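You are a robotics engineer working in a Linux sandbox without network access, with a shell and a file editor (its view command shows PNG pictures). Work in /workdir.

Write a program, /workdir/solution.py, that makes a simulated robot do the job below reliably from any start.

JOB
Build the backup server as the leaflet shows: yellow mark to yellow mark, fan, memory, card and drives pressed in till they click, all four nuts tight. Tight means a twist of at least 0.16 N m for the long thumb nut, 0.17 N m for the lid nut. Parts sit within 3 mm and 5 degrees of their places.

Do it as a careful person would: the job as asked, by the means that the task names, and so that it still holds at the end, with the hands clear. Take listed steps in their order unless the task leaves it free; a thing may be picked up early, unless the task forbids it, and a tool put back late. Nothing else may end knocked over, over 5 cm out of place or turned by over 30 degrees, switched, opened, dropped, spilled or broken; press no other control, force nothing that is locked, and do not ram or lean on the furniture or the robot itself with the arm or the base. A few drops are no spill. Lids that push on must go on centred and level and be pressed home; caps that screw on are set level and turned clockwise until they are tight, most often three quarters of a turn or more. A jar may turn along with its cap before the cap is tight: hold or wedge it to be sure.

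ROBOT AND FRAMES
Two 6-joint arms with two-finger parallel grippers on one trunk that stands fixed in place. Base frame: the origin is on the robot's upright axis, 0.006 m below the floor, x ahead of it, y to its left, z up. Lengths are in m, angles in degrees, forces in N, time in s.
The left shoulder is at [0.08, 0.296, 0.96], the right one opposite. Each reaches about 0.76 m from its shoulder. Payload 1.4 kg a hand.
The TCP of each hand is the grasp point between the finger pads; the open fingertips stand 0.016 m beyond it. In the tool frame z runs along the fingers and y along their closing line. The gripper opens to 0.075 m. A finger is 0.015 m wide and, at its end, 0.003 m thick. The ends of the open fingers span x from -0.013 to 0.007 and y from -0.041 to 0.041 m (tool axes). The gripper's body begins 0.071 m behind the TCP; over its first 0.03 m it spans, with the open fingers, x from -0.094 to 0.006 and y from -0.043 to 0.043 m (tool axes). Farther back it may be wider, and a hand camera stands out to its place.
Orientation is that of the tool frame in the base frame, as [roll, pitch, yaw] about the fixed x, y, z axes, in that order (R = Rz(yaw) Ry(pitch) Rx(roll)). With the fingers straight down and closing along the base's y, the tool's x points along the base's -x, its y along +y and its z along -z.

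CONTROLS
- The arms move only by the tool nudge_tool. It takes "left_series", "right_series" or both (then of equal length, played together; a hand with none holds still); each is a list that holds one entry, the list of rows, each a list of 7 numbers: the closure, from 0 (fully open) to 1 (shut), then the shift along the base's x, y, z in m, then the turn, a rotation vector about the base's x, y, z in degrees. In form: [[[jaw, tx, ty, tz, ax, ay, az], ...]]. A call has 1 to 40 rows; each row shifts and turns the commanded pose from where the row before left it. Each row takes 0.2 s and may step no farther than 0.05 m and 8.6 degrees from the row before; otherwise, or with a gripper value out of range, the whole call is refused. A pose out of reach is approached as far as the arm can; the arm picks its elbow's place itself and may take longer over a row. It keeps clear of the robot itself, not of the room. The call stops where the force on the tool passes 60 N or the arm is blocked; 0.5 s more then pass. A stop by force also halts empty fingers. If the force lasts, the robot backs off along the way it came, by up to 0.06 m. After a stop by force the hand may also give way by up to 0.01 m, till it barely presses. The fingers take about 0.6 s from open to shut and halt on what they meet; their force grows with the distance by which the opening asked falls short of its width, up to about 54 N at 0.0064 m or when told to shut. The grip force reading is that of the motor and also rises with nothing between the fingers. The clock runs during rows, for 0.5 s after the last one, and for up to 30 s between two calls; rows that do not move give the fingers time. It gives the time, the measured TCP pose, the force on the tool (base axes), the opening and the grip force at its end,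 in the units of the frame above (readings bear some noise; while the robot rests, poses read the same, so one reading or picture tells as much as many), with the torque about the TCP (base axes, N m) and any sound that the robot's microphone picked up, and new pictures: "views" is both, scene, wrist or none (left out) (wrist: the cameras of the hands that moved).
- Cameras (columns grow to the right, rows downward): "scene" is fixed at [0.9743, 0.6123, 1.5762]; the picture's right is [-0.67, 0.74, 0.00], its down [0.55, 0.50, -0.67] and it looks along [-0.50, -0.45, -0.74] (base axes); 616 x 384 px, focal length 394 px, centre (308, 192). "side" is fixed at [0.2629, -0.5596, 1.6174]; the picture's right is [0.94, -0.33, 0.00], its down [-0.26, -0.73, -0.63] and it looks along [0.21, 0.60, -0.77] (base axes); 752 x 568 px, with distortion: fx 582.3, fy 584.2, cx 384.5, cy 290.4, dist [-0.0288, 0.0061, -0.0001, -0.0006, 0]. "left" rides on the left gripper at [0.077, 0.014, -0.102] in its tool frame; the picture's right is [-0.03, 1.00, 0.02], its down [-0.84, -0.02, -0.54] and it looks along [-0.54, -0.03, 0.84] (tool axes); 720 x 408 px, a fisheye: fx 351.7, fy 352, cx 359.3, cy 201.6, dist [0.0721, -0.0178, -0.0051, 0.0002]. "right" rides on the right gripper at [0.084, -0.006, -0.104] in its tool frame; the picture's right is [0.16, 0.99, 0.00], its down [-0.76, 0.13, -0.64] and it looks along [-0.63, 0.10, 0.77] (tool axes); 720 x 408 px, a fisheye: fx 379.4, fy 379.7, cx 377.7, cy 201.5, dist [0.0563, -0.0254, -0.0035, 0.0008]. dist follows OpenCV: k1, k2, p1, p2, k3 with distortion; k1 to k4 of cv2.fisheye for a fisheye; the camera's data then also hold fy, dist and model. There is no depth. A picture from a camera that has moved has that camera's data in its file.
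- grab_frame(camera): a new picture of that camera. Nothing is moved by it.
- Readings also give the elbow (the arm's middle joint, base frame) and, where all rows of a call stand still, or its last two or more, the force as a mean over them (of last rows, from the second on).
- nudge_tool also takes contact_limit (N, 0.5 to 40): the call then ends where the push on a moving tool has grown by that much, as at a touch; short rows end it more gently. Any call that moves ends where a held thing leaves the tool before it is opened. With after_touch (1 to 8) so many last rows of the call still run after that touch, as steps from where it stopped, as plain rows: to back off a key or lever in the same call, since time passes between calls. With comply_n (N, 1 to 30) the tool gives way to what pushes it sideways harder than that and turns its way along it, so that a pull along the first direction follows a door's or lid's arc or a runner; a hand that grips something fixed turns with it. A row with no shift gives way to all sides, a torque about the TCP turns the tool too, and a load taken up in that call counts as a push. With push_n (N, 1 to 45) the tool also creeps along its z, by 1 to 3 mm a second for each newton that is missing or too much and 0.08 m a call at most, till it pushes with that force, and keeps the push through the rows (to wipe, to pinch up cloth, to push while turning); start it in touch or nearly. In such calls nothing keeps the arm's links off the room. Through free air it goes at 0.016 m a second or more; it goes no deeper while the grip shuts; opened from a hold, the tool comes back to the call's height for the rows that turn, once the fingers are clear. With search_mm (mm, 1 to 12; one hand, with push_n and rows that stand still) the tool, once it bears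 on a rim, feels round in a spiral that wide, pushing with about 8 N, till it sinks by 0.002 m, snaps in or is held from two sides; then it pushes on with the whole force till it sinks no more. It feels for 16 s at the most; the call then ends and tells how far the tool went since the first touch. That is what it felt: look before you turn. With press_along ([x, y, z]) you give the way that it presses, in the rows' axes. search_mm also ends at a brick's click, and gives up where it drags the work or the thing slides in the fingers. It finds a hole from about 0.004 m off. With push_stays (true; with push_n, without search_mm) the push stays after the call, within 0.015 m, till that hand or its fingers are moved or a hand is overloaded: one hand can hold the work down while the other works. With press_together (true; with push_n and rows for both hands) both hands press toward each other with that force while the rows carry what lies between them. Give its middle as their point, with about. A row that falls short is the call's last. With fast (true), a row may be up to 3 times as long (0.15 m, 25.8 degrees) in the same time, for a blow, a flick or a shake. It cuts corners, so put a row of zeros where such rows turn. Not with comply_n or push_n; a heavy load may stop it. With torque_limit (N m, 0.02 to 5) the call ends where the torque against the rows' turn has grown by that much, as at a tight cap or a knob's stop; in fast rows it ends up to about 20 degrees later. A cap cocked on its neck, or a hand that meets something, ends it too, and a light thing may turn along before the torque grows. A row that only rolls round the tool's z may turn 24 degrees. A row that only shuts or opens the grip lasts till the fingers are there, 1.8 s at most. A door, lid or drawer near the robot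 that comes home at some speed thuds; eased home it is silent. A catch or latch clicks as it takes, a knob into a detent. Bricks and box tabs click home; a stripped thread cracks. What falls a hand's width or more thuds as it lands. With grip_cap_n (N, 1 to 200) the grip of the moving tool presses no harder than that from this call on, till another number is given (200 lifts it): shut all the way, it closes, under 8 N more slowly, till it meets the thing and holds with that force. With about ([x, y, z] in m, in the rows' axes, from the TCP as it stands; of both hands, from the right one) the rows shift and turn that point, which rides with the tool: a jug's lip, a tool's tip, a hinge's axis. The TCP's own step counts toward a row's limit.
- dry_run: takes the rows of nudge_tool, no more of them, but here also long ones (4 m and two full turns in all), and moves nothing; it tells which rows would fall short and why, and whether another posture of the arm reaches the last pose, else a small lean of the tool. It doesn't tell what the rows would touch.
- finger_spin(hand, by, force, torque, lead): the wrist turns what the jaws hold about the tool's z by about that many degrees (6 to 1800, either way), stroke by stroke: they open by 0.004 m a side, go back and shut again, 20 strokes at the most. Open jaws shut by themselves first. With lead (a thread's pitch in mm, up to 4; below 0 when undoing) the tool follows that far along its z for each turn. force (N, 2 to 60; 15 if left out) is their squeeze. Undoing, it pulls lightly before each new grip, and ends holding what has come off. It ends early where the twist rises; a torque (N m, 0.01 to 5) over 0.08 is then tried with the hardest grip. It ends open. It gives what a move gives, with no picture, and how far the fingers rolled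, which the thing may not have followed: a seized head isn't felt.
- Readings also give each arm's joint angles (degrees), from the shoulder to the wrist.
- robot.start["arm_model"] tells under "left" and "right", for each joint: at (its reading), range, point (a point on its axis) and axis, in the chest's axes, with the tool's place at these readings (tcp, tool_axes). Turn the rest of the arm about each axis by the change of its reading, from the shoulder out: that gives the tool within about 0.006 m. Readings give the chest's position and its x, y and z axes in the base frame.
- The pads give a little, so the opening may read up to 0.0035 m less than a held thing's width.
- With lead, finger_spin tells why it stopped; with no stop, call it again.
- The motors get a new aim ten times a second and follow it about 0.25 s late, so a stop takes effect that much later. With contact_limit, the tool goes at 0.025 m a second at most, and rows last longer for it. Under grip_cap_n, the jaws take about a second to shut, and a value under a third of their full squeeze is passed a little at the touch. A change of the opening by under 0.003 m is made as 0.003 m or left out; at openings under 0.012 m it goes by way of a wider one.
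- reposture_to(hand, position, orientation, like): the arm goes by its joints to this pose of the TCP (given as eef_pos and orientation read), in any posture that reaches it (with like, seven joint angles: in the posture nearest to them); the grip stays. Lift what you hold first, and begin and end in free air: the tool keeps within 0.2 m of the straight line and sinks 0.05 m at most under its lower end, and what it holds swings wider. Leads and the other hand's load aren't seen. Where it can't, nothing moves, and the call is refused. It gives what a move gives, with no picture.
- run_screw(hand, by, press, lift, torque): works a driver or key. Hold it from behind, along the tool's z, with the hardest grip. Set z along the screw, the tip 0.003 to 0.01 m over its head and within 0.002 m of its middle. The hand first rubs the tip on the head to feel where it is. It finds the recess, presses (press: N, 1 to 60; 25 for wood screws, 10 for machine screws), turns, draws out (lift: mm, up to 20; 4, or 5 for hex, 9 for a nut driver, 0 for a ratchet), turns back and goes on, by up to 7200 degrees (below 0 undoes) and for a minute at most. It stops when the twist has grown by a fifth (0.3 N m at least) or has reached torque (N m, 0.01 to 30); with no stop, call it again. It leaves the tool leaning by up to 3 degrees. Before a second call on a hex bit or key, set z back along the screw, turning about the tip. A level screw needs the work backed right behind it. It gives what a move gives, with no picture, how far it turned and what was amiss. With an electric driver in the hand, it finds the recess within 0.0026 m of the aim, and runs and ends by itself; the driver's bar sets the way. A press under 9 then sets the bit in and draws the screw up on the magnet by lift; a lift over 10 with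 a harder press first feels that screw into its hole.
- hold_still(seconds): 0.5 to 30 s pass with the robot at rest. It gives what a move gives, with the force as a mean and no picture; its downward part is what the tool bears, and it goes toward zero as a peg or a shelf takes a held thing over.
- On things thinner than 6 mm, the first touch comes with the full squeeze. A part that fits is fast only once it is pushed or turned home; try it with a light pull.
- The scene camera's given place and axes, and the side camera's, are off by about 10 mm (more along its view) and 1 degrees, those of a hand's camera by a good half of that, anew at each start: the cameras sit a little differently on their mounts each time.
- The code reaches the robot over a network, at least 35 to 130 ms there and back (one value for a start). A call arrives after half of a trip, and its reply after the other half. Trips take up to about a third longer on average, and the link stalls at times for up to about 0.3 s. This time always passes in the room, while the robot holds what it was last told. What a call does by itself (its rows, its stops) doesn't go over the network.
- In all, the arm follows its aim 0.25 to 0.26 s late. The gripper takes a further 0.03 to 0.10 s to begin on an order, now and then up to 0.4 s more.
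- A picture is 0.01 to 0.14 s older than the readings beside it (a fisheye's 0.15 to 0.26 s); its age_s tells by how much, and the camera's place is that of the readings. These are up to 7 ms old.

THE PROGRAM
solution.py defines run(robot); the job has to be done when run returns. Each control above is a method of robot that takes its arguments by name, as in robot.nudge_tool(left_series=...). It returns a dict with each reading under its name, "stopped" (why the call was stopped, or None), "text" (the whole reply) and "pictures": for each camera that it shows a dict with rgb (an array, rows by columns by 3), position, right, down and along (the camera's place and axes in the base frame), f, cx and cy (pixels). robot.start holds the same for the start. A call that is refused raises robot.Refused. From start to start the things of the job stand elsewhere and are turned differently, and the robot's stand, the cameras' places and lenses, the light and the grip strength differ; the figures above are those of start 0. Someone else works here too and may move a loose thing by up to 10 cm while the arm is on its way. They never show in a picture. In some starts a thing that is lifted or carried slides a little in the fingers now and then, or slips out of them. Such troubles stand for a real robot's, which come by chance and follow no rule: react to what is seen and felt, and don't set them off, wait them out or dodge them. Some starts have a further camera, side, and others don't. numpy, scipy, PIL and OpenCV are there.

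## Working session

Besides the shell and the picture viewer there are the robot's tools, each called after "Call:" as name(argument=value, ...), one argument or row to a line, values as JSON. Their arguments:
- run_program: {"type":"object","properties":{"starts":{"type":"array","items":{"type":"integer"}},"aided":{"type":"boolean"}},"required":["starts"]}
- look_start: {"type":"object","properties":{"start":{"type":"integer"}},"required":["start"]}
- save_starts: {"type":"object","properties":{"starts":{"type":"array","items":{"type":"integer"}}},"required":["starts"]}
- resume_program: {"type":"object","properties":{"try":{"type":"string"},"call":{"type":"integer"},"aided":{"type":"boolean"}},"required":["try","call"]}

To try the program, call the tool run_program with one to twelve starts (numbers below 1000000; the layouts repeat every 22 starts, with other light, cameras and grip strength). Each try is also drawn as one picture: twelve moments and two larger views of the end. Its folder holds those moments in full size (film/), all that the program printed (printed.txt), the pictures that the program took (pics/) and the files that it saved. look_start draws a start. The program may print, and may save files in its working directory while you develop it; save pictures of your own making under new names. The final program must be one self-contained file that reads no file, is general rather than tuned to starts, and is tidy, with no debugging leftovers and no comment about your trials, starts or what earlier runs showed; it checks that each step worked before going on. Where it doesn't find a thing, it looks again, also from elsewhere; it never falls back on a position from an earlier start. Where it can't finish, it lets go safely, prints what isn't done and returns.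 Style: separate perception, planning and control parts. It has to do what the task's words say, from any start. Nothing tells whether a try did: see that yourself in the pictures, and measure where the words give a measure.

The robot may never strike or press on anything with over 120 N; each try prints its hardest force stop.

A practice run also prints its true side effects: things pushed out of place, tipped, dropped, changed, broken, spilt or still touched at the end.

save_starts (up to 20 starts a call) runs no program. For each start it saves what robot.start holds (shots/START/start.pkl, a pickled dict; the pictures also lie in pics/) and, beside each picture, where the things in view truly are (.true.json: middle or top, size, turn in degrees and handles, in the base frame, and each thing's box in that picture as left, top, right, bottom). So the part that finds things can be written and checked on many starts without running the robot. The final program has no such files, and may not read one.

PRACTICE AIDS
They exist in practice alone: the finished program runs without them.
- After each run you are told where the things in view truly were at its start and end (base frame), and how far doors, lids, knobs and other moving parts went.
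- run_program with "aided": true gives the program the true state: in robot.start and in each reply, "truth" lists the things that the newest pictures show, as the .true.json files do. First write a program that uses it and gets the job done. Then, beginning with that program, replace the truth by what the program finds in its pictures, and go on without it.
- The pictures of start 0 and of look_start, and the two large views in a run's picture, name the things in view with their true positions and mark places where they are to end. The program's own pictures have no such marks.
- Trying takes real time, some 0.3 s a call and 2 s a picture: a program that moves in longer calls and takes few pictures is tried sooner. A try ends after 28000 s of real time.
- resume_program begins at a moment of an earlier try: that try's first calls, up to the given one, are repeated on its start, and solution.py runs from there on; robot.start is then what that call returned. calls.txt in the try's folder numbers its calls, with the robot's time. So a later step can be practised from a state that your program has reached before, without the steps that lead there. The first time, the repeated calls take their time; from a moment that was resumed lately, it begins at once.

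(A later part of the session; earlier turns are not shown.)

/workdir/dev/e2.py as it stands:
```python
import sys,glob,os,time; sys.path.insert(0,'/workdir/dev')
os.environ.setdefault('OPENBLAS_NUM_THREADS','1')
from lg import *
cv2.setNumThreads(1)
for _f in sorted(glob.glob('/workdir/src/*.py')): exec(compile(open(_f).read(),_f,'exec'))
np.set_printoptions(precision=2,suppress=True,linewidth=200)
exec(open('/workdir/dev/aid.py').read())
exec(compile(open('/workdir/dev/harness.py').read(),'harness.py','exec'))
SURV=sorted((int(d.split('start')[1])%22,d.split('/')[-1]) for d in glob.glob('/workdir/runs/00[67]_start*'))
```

```bash
cd /workdir; wc -l src/*.py; ls dev; cat dev/ed.py; cat dev/x6.py
```

```text
   240 src/a_geometry.py
   171 src/b_models.py
   217 src/c_view.py
    45 src/cc_colours.py
   272 src/d_belief.py
   253 src/e_scene.py
   146 src/f_charts.py
   163 src/g_survey.py
   219 src/h_paths.py
   144 src/i_grasps.py
   209 src/j_itinerary.py
   180 src/k_frame.py
   159 src/l_rig.py
   209 src/m_hands.py
   208 src/o_fitting.py
    96 src/p_nuts.py
   286 src/z_job.py
  3217 total
__pycache__
ac.out
ac.py
ac2.py
aid.py
ba.py
ba2.py
ba_frame.py
ba_parts.py
bench.py
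boot.py
bp.py
bt.py
bv.py
cl.py
col.py
col2.py
d.py
dg.sh
ds.py
dv.py
e2.py
ed.py
env.py
f1.sh
fast.txt
finger.pkl
fit_finger.py
fit_finger2.py
fit_frame.py
fit_lid.py
fit_parts.py
fit_parts2.py
fr.py
frame.pkl
greys.pk
harness.py
hg.py
hl.py
hm.py
id1.py
id1b.py
id2.py
id_166.pkl
id_170.pkl
id_173.pkl
id_174.pkl
id_66.pkl
id_70.pkl
id_71.pkl
id_73.pkl
id_74.pkl
id_81.pkl
id_85.pkl
id_87.pkl
id_t70.pkl
id_t73.pkl
id_t74.pkl
it.py
kin.py
l.py
lf.py
lg.py
logs.py
mk.py
mkbench.py
mksurv.py
mon.sh
moved.py
mp.py
mv.py
o1
o2
o3
o4
om.py
p1.py
p2.py
p3.py
p4.py
parts.pkl
pl.py
ps.py
q1.py
q10.py
q2.py
q3.py
q4.py
q5.py
q6.py
q7.py
q8.py
q9.py
rb.py
rd.py
rp.py
sag.pkl
sc
sec.sh
sect.py
sh.py
sq.sh
sv.py
sy.sh
t.py
t1.py
t2.py
t3.py
t4.py
t5.py
t6.py
t7.py
t8.py
tmp.py
top.py
tp.py
tr.py
tw.py
ty.py
x1.py
x2.py
x3.py
x4.py
x5.py
x6.py
xbase.py
zoom.py
import glob
def _f(p): return glob.glob('/workdir/src/%s_*.py'%p)[0] if len(p)<3 else p
def sub(p,*prs):
    p=_f(p); s=open(p).read()
    for a,b in zip(prs[::2],prs[1::2]):
        assert a in s,(p,a); s=s.replace(a,b)
    open(p,'w').write(s)
def cut(p,a,b,new):
    p=_f(p); s=open(p).read(); i=s.index(a); j=s.index(b,i+1) if b else len(s); open(p,'w').write(s[:i]+new+s[j:])
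import e2
exec(compile(open('/workdir/dev/logs.py').read(),'logs.py','exec'),e2.__dict__)
from e2 import *
def run(robot):
    try: e2.run(LogRobot(robot))
    except Exception: say(traceback.format_exc()); print(traceback.format_exc()[-300:])
def build(s):
    D.job=s; s.find(s.scene.things,2)
    for stage in STAGES:
        s.persist(s.bring_frame,stage,tries=3)
        if stage in (SLOTS,BAYS): s.persist(s.bring_board,stage,tries=2)
        for n,seat in enumerate(stage+SLOTS*(stage is BAYS)):
            k=SEATS.index(seat)
            if D.t>2600 or (k in(2,3,4) and SEATS[1] not in s.done) or (k>10 and SEATS[10] not in s.done) or (n>=len(stage) and seat not in s.done): continue
            if not s.persist(s.install,seat,tries=4):
                with suppress(Setback): s.empty_hands()
                for a in s.scene.arms:
                    if a.load:
                        with suppress(Setback): s.hands.park(a)
                        a.load.parent=None; a.load=None; s.rig.open(a)
        s.persist(s.return_board,tries=2)
Job.build=build
```

```bash
cd /workdir; cat src/m_hands.py
```

```text
# =============================================================================
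# Control: taking things and letting them go
# =============================================================================

GRIP_FORCES = {PROCESSOR: 12}
PRESSES = 12, 22, 32, 42, 50


class Hands:
    """What the hands can do with the things of the job."""

    def __init__(self, rig):
        self.rig, self.scene = rig, rig.scene

    def park(self, arm):
        pose = polar_pose(arm, -35, 0.25, 0.99)
        if norm(step_between(arm.tool.pose, pose)[:3]) > 0.03:
            self.rig.travel(arm, pose)

    def watch(self, arm, points):
        """Brings a free hand's camera to where it sees the points, and tells whether there was such a place."""
        for pose in itertools.islice(vantages(self.scene, arm, points), 6):
            with suppress(Setback):
                self.rig.travel(arm, pose, FULL_OPENING)
                return True
        return False

    def view_server(self, arms, *parts):
        """Looks at the server and at parts in or over it, and tells whether they were seen. The server has to be."""
        seen = set(self.rig.look(arms, dict.fromkeys([*self.scene.landmarks(), *parts])))
        if seen.isdisjoint(self.scene.landmarks()):
            raise Lost
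        return seen.issuperset(parts)

    def examine(self, arms, part):
        """Looks at a part in the server from where these hands are, or else from better places; tells whether it was seen."""
        seen = []
        with suppress(Lost):
            seen += [self.view_server(arms, part)] if arms else []
        for arm in self.scene.arms:
            if not any(seen) and self.watch(arm, outposts(part)):
                with suppress(Lost):
                    seen.append(self.view_server([arm], part))
        if not seen:
            raise Lost
        return any(seen)

    def reach_for(self, hold, part):
        """Puts the open fingers round a part, looking on the way."""
        rig, scene, arm, planned = self.rig, self.scene, hold.arm, part.pose @ hold.pose
        rig.travel(arm, planned @ shift(z=-APPROACH), opening_for(hold.width))
        part.loosen(0.05 * AT_REST)
        if part not in rig.look([arm], scene.landmarks_near(part.middle) + [part]) and part in scene.loose_parts():
            scene.lose(part)
            raise Setback(f'the {part.kind.name} is no longer where it was')
        if norm(step_between(planned, part.pose @ hold.pose)[:3]) > 0.018:
            raise Setback(f'the {part.kind.name} has been moved')
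        rig.settle(arm, part.pose @ hold.pose @ shift(z=-0.8 * APPROACH), 1.5 * MM, 3)
        rig.settle(arm, part.pose @ hold.pose @ shift(z=-6 * MM), 1.5 * MM, 2)
        rig.look([arm], [part])
        rig.settle(arm, part.pose @ hold.pose, 0.6 * MM, 5)
        if norm(step_between(arm.tool.pose, part.pose @ hold.pose)[:3] * (1, 1, 0.6)) > 5 * MM:
            self.withdraw(arm)
            raise Setback(f'the fingers do not get round the {part.kind.name}')

    def grip(self, hold, part):
        """Shuts the fingers on a part, and opens them again unless they find it as wide as it should be."""
        arm = hold.arm
        self.rig.shut(arm, GRIP_FORCES.get(part.kind, FULL_GRIP))
        if not max(hold.width - 5 * MM, 1.5 * MM) < arm.opening < hold.width + 2.5 * MM:
            self.rig.open(arm, hold.width + PICK_SPREAD)
            self.withdraw(arm)
            part.loosen(doubt(4, 8))
            raise Setback(f'the fingers have missed the {part.kind.name}')

    def adopt(self, arm, part):
        """Takes it that the part rides in the hand from now on, squared up by the pads."""
        local = squared(part.kind, inverse(arm.tool.pose) @ part.pose)
        part.put(arm.tool, arm.tool.pose @ local, doubt((2.5, 1, 3.5), (1.5, 3, 1)))
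        arm.load = part

    def take(self, hold, part):
        self.park(self.scene.other(hold.arm))
        self.reach_for(hold, part)
        self.grip(hold, part)
        self.adopt(hold.arm, part)

    def pick(self, hold, part):
        """Takes a part and lifts it, straight up as far as the arm can."""
        arm = hold.arm
        self.take(hold, part)
        self.rig.lead({arm: [raised(arm, arm.tool.pose, height, 0) for height in (0.012, 0.024, 0.036)]}, 0.007)
        self.check_load(arm)

    def check_load(self, arm):
        """Sees how the part sits in the fingers, if it still does."""
        part = arm.load
        part.loosen(arm.slip(0.5))
        if not self.rig.look([arm], [part]):
            part.loosen(arm.slip(3))
            self.rig.look([arm], [part])
        if arm.opening < 1.2 * MM:
            arm.load = part.parent = None
            raise Setback(f'the {part.kind.name} has slipped out of the fingers')

    def hand_over(self, arm, taking):
        """Passes the part to the other hand in the air."""
        part, giving = arm.load, present_hold(arm)
        self.park(taking.arm)
        meeting = meeting_pose(self.scene, giving, taking)
        if meeting is None:
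            raise Setback('the hands have no room to meet')
        self.rig.travel(arm, meeting @ giving.pose)
        with suppress(Setback):
            self.rig.travel(taking.arm, part.pose @ taking.pose @ shift(z=-2 * APPROACH), taking.width + 2 * PICK_SPREAD)
            self.rig.look(self.scene.arms, [part])
        self.reach_for(taking, part)
        self.grip(taking, part)
        self.let_go(arm, taking.arm.tool, PICK_SPREAD)
        self.adopt(taking.arm, part)
        self.park(arm)
        self.check_load(taking.arm)

    def set_down(self, arm, rest):
        """Leaves the part in a pose in the open."""
        rig, scene, part = self.rig, self.scene, arm.load
        self.park(scene.other(arm))
        rig.travel(arm, shift(z=0.025) @ rest @ inverse(part.local))
        rig.look([arm], dict.fromkeys(scene.landmarks_near(rest[:3, 3]) + scene.landmarks()))
        self.check_load(arm)
        rig.settle(arm, shift(z=6 * MM) @ rest @ inverse(part.local), MM, 3)
        rig.lead({arm: [shift(z=-3 * MM) @ rest @ inverse(part.local)]}, 0.003)
        rig.lead({arm: [rest @ inverse(part.local)]}, 0.003, -2.5 * Z, part.middle)
        self.let_go(arm, scene.bearer(part.middle), PICK_SPREAD)
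        part.put(part.parent, shift(z=rest[2, 3] - part.pose[2, 3]) @ part.pose, doubt((3, 3, 1), 3))
        rig.look([arm], [part])

    def let_go(self, arm, support, spread=RELEASE_SPREAD):
        """Leaves the part to what now bears it."""
        part = arm.load
        self.rig.lead({arm: [arm.tool.pose]})
        part.ride_on(support, doubt(1, 1.5))
        arm.load = None
        self.rig.open(arm, arm.opening + spread + 2 * MM)
        self.withdraw(arm)

    def slide(self, thing, way):
        """Takes hold of the frame or the parts board, and slides it over the table."""
        rig, holds = self.rig, sliding_holds(self.scene, thing, way)
        arms = [hold.arm for hold in holds]
        for arm in self.scene.arms:
            self.park(arm)
        for arm, grasp, width in holds:
            rig.travel(arm, raised(arm, thing.pose @ grasp @ shift(z=-APPROACH), 0.02), width + 2 * PICK_SPREAD)
            if not rig.look([arm], [thing]) or norm(step_between(way[0], thing.pose)[:3]) > 0.025:
                raise Setback(f'the {thing.kind.name} is no longer where it was')
        for (arm, grasp, _), back in pairs(holds, (0.8 * APPROACH, 0)):
            rig.settle(arm, thing.pose @ grasp @ shift(z=-back), MM, 3)
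        try:
            for arm, _, width in holds:
                rig.shut(arm, 25 if len(holds) > 1 else 45)
                if abs(arm.opening - width) > 6 * MM:
                    raise Setback(f'the fingers have missed the {thing.kind.name}')
            moves = swept([thing.pose, *way[1:]]) @ inverse(thing.pose)
            rig.haul({arm: moves @ arm.tool.pose for arm in arms})
            thing.local = inverse(thing.base) @ moves[-1] @ thing.pose
        finally:
            thing.loosen(ON_TABLE)
            rig.lead({arm: [arm.tool.pose] for arm in arms})
            for arm, _, width in holds:
                rig.open(arm, width + 2 * PICK_SPREAD)
                self.withdraw(arm)
        rig.look(arms, [thing])
        for arm in arms:
            self.park(arm)

    def withdraw(self, arm):
        """Draws the fingers back along their length, as far as the arm can."""
        poses = arm.tool.pose @ np.array([shift(z=-share * APPROACH) for share in (0.4, 0.8, 1.1)])
        poses = poses[:max(1, np.isfinite(strain(arm, poses, 0)).sum())]
        self.rig.lead({arm: poses})
        self.rig.float(arm)
        self.rig.settle(arm, poses[-1], 4 * MM, 2)

    def press_on(self, arm, point):
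        """Presses down at a point that the hand or its load touches, harder and harder till something clicks.

        Tells whether the robot itself was in the way of that."""
        rig, pose = self.rig, arm.tool.pose
        with suppress(Setback):
            for force in PRESSES:
                rig.lead({arm: [pose]}, 0.008, -force * Z, point)
                if rig.clicked or rig.fell_short or pose[2, 3] - arm.tool.pose[2, 3] > (10 + 0.2 * force) * MM:
                    break
        hindered = rig.fell_short and not rig.clicked
        rig.lead({arm: [shift(z=min(arm.tool.pose[2, 3] + 4 * MM - pose[2, 3], 0)) @ pose]}, 0.03)
        return hindered

    def touch(self, hold, part):
        """Stands the shut fingertips on a part."""
        rig, arm = self.rig, hold.arm
        self.park(self.scene.other(arm))
        rig.travel(arm, part.pose @ hold.pose @ shift(z=-0.02), 0.04)
        self.view_server([arm], part)
        rig.shut(arm, FULL_GRIP)
        rig.settle(arm, shift(z=4 * MM) @ part.pose @ hold.pose, MM, 4)
        rig.lead({arm: [shift(z=-3 * MM) @ part.pose @ hold.pose]}, 0.003)
```

```bash
cd /workdir; cat src/z_job.py
```

```text
# =============================================================================
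# The job
# =============================================================================

# Stations of the left and the right camera over the table: bearing, radius, height, tilt, lean and roll.
HALF_SWEEP = [((-5, 0.30, 0.94, -12, 0, 0), (42, 0.33, 0.94, -5, 0, -20)),
              ((0, 0.42, 0.95, 8, -15, 80), (30, 0.46, 0.95, 15, 10, -90)),
              ((0, 0.44, 0.95, 10, 10, -80), (20, 0.44, 0.95, 10, -10, 70))]
SWEEP = np.array([[(-22, 0.36, 0.94, 0, -10, 70)] * 2, *HALF_SWEEP, *(pair[::-1] for pair in HALF_SWEEP[::-1]),
                  [(-40, 0.26, 0.95, -12, 0, 0)] * 2])
TRIES = 7


class Job:
    """The leaflet's steps in their order, each checked before the next."""

    def __init__(self, robot):
        self.scene = Scene(robot.start)
        self.rig = Rig(robot, self.scene)
        self.hands = Hands(self.rig)
        self.sweeps = 0
        self.board_home = None
        self.placed, self.clicked, self.done = {}, dict.fromkeys(SEATS, False), set()

    def look_round(self):
        """Surveys the table with the free hands, each time from other places."""
        free = [arm for arm in self.scene.arms if not arm.load]
        for arm in self.scene.arms if self.scene.frame.found else []:
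            self.hands.park(arm)
        for arm in free:
            self.rig.open(arm)
        change = np.sin(2.2 * self.sweeps) * np.array([(10, 0.02, 0, 8, 0, 25), (-10, 0.02, 0, 8, 0, -25)])
        self.sweeps += 1
        Survey(self.scene, self.rig.sweep(free, np.maximum(SWEEP + change, (-40, 0, 0, -90, -90, -180)))).find_all()

    def find(self, things, sweeps):
        for _ in range(sweeps):
            if not all(thing.found for thing in things):
                self.look_round()

    def bring_frame(self, stage):
        """Slides the frame to where the arms can do a stage, after putting aside what lies in its way."""
        scene, hands = self.scene, self.hands
        self.empty_hands()
        for _ in range(4):
            way = frame_way(scene, stage)
            if not way:
                return
            for part in in_the_way(scene, way):
                hold = way_aside(scene, part, way)[0]
                hands.pick(hold, part)
                hands.set_down(hold.arm, way_aside(scene, part, way, present_hold(hold.arm))[1])
            hands.slide(scene.frame, first_leg(way))

    def bring_board(self, seats):
        """Slides the parts board for a while, if parts for these seats are too far off on it or shut in behind it."""
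        board = self.scene.board
        way = board_way(self.scene, seats) if board.found else []
        if way:
            self.board_home = way[0] if self.board_home is None else self.board_home
            self.hands.slide(board, first_leg(way))

    def return_board(self):
        board = self.scene.board
        for _ in range(2):
            if self.board_home is not None and norm(step_between(board.pose, self.board_home) * (1, 1, 0, 0, 0, 0.1)) > 0.025:
                self.hands.slide(board, [board.pose, self.board_home])

    def fetch(self, seat):
        """Gets a part for the seat into a hand that can seat it, and gives their fitting."""
        scene, hands = self.scene, self.hands
        for _ in range(6):
            if not any(arm.load for arm in scene.arms):
                self.pick_for(seat)
            arm, = (arm for arm in scene.arms if arm.load)
            move = Itinerary(scene, arm.load, seat).from_hold(present_hold(arm))
            if move.action == SEAT:
                return Fitting(hands, arm, arm.load, seat, move.target)
            if move.action is None:
                break
            (hands.hand_over if move.action == HAND_OVER else hands.set_down)(arm, move.target)
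        raise Setback(f'the {seat.kind.name} does not come to lie right in a hand')

    def pick_for(self, seat):
        scene = self.scene
        self.find([part for part in scene.parts if part.kind is seat.kind], 1)
        moves = {part: Itinerary(scene, part, seat).from_rest() for part in scene.loose_parts() if part.kind is seat.kind}
        if not any(move.action for move in moves.values()):
            self.bring_board([seat])
            for part in moves:
                scene.lose(part)
            raise Setback(f'no {seat.kind.name} was within reach')
        part = min(moves, key=lambda part: moves[part].cost)
        self.hands.pick(moves[part].hold, part)

    def fit(self, fitting, *steps):
        """Takes a part through the steps of its fitting, and leaves it in its seat."""
        seat = fitting.seat
        self.rig.clicked = self.clicked[seat]
        try:
            for step in steps:
                step()
        except Setback:
            if not fitting.is_fast:
                raise
        self.placed[seat], self.clicked[seat] = fitting.part, self.rig.clicked and seat.clicks
        self.hands.let_go(fitting.arm, self.scene.frame)
        if seat.kind in (PROCESSOR, SINK, LID):
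            lying = stepped(fitting.twin, np.clip(fitting.offset(), -0.02, 0.02) * (1, 1, 0, 0, 0, 1))
            fitting.part.put(self.scene.frame, self.scene.seat_pose(seat) @ lying, doubt((1.5, 1.5, 0.7), (0.4, 0.4, 1.5)))
        self.clicked[seat] &= self.rig.clicked
        self.inspect(seat, fitting.watchers)

    def place(self, seat):
        """Puts a part into a seat. One that already stands there, and may be fast, is left in it."""
        self.clicked[seat] = False
        for part in self.scene.loose_parts():
            if part.kind is seat.kind and (seat.clicks or part.kind.round) and self.is_in(seat, part):
                self.placed[seat] = part
                return part.ride_on(self.scene.frame, doubt(1, 2))
        fitting = self.fetch(seat)
        fitting.come_over()
        steps = [fitting.lay] if seat.kind is PROCESSOR else [fitting.enter] + [fitting.press_in] * seat.clicks
        self.fit(fitting, *steps)

    def press_again(self, seat):
        """Takes a new hold on a thin part where it stands, to set it upright and press it in."""
        part = self.placed[seat]
        if not np.isfinite(Itinerary(self.scene, part, seat).least):
            self.bring_frame([seat])
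        hold = Itinerary(self.scene, part, seat).best_hold()
        self.hands.take(hold, part)
        del self.placed[seat]
        fitting = Fitting(self.hands, hold.arm, part, seat, np.eye(4))
        self.fit(fitting, fitting.post_watcher, fitting.look, fitting.straighten, fitting.press, fitting.press_in)

    def errors(self, seat, part):
        """How far a part is from home: sideways, upwards, and in degrees."""
        home = self.scene.seat_pose(seat)
        step = step_between(home, part.pose)
        return norm(step[:2]), step[2], part.kind.apart(home, part.pose)

    def is_in(self, seat, part):
        aside, height, angle = self.errors(seat, part)
        return aside < 4.5 * MM and height < (seat.entered + 2) * MM and angle < 20

    def is_home(self, seat):
        aside, height, angle = self.errors(seat, self.placed[seat])
        return (self.clicked[seat] if seat.clicks else aside < 3 * MM and height < 2.8 * MM) and (angle < 4 or seat.kind.round)

    def inspect(self, seat, arms, felt=False):
        """Looks at the part in a seat; one that has come out counts as loose again. One that has clicked can at most lean."""
        scene, part = self.scene, self.placed[seat]
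        if self.clicked[seat]:
            part.put(scene.frame, scene.seat_pose(seat), doubt((0.7, 0.7, 1.2), 0.8 + 4 * unit(np.array(seat.slot))))
            if part.kind in THIN:
                self.hands.examine(arms, part)
            return
        seen = self.hands.examine(arms, part) or felt
        if not (seen and self.is_in(seat, part)):
            del self.placed[seat]
            part.ride_on(scene.table, doubt(2, 5))
            part.parent = part.parent if seen else None
            raise Setback(f'the {part.kind.name} has not stayed in its seat')

    def bed_in(self, seat):
        """Rubs the processor about under the fingertips, so that it drops off the rim of its socket."""
        scene, part = self.scene, self.placed[seat]
        hold = touch_on(scene, part, seat)
        self.hands.touch(hold, part)
        part.ride_on(hold.arm.tool, doubt(0, 0))
        try:
            fitting = Fitting(self.hands, hold.arm, part, seat, np.eye(4))
            fitting.rub(star_strokes(6, 8, fitting.radius), -np.inf)
            self.rig.lead({hold.arm: [hold.arm.tool.pose]})
        finally:
            part.put(scene.frame, scene.seat_pose(seat), doubt(1.5, 2))
        self.hands.withdraw(hold.arm)
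        self.rig.open(hold.arm)
        self.inspect(seat, [hold.arm])

    def press_home(self, seat):
        """Presses a part down with the fingertips, towards its higher end."""
        part = self.placed[seat]
        end = np.array(seat.slot) * MM
        hold = touch_on(self.scene, part, seat, end * np.clip(part.pose[2, :3] @ end / (3 * MM), -0.6, 0.6))
        self.rig.clicked = False
        try:
            self.hands.touch(hold, part)
            self.hands.press_on(hold.arm, carry(hold.arm.tool.pose, FINGERTIPS))
        finally:
            self.clicked[seat] = self.rig.clicked
        self.hands.withdraw(hold.arm)
        part.loosen(doubt((0.5, 0.5, 3), 2))
        self.inspect(seat, [hold.arm])

    def screw_down(self, seat):
        spanner = Spanner(self.hands, self.placed[seat], seat)
        tight = spanner.run_down()
        self.placed[seat].put(self.scene.frame, self.scene.seat_pose(seat), doubt((0.5, 0.5, 1.5 if tight else 5), 1))
        self.inspect(seat, [spanner.arm], felt=True)
        if not tight:
            raise Setback(f'the {seat.kind.name} is not tight yet')

    def install(self, seat):
        if seat in self.done:
            self.done.remove(seat)
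            self.inspect(seat, [])
        if seat not in self.placed:
            self.place(seat)
        if seat.kind is PROCESSOR:
            self.bed_in(seat)
        elif seat.kind.round:
            self.screw_down(seat)
        elif seat.clicks and not self.is_home(seat):
            (self.press_again if seat.kind in THIN else self.press_home)(seat)
        elif not self.is_home(seat):
            self.placed.pop(seat).ride_on(self.scene.table, doubt(1, 2))
        if seat not in self.placed or not self.is_home(seat):
            raise Setback(f'the {seat.kind.name} is not home yet')
        self.done.add(seat)

    def recover(self):
        """Gets the hands into free air, and sees what they still hold."""
        for arm in self.scene.arms:
            with suppress(Setback):
                if not arm.load:
                    self.rig.open(arm, arm.opening + RELEASE_SPREAD)
                if arm.tool.pose[2, 3] < self.scene.table.pose[2, 3] + 0.16:
                    self.rig.lead({arm: [raised(arm, arm.tool.pose, 0.035, 0)]})
                if arm.load:
                    self.hands.check_load(arm)

    def empty_hands(self):
        """Sets down in the open what the hands hold."""
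        for arm in self.scene.arms:
            if arm.load:
                self.hands.set_down(arm, way_aside(self.scene, arm.load, [self.scene.frame.pose] * 2, present_hold(arm))[1])

    def persist(self, step, *arguments, tries=TRIES):
        """Tries a step till it works, taking stock anew now and then, and tells whether it did."""
        lost = False
        for attempt in range(tries):
            self.scene.variety = min(attempt, 3)
            try:
                if attempt % 3 == 2 and any(arm.load and arm.load.kind in DETOURS[STAND] for arm in self.scene.arms):
                    self.empty_hands()
                if lost or attempt and (attempt % 3 == 2 or step != self.install):
                    self.look_round()
                step(*arguments)
                return True
            except (Setback, ValueError) as setback:
                print(f'Setback: {setback}.')
                lost = isinstance(setback, Lost)
                self.recover()
        return False

    def build(self):
        """Goes through the stages. Before the lid goes on, the parts that can be knocked aslant are checked again."""
        self.find(self.scene.things, 2)
        self.find([self.scene.frame], 2)
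        for stage in STAGES if self.scene.frame.found else []:
            self.persist(self.bring_frame, stage, tries=4)
            if stage in (SLOTS, BAYS):
                self.persist(self.bring_board, stage, tries=3)
            if not all(self.persist(self.install, seat) for seat in stage + SLOTS * (stage is BAYS)):
                return
            self.persist(self.return_board, tries=4)

    def finish(self):
        """Lets go, puts the board back, gets the hands clear, and tells what is left undone."""
        for step in self.empty_hands, self.return_board, *(partial(self.hands.park, arm) for arm in self.scene.arms):
            with suppress(Setback):
                step()
        undone = [seat.kind.name for seat in SEATS if seat not in self.done]
        print(f'Not done: {", ".join(undone)}.' if undone else 'The server is built.')


def run(robot):
    job = Job(robot)
    try:
        job.build()
    finally:
        job.finish()
```

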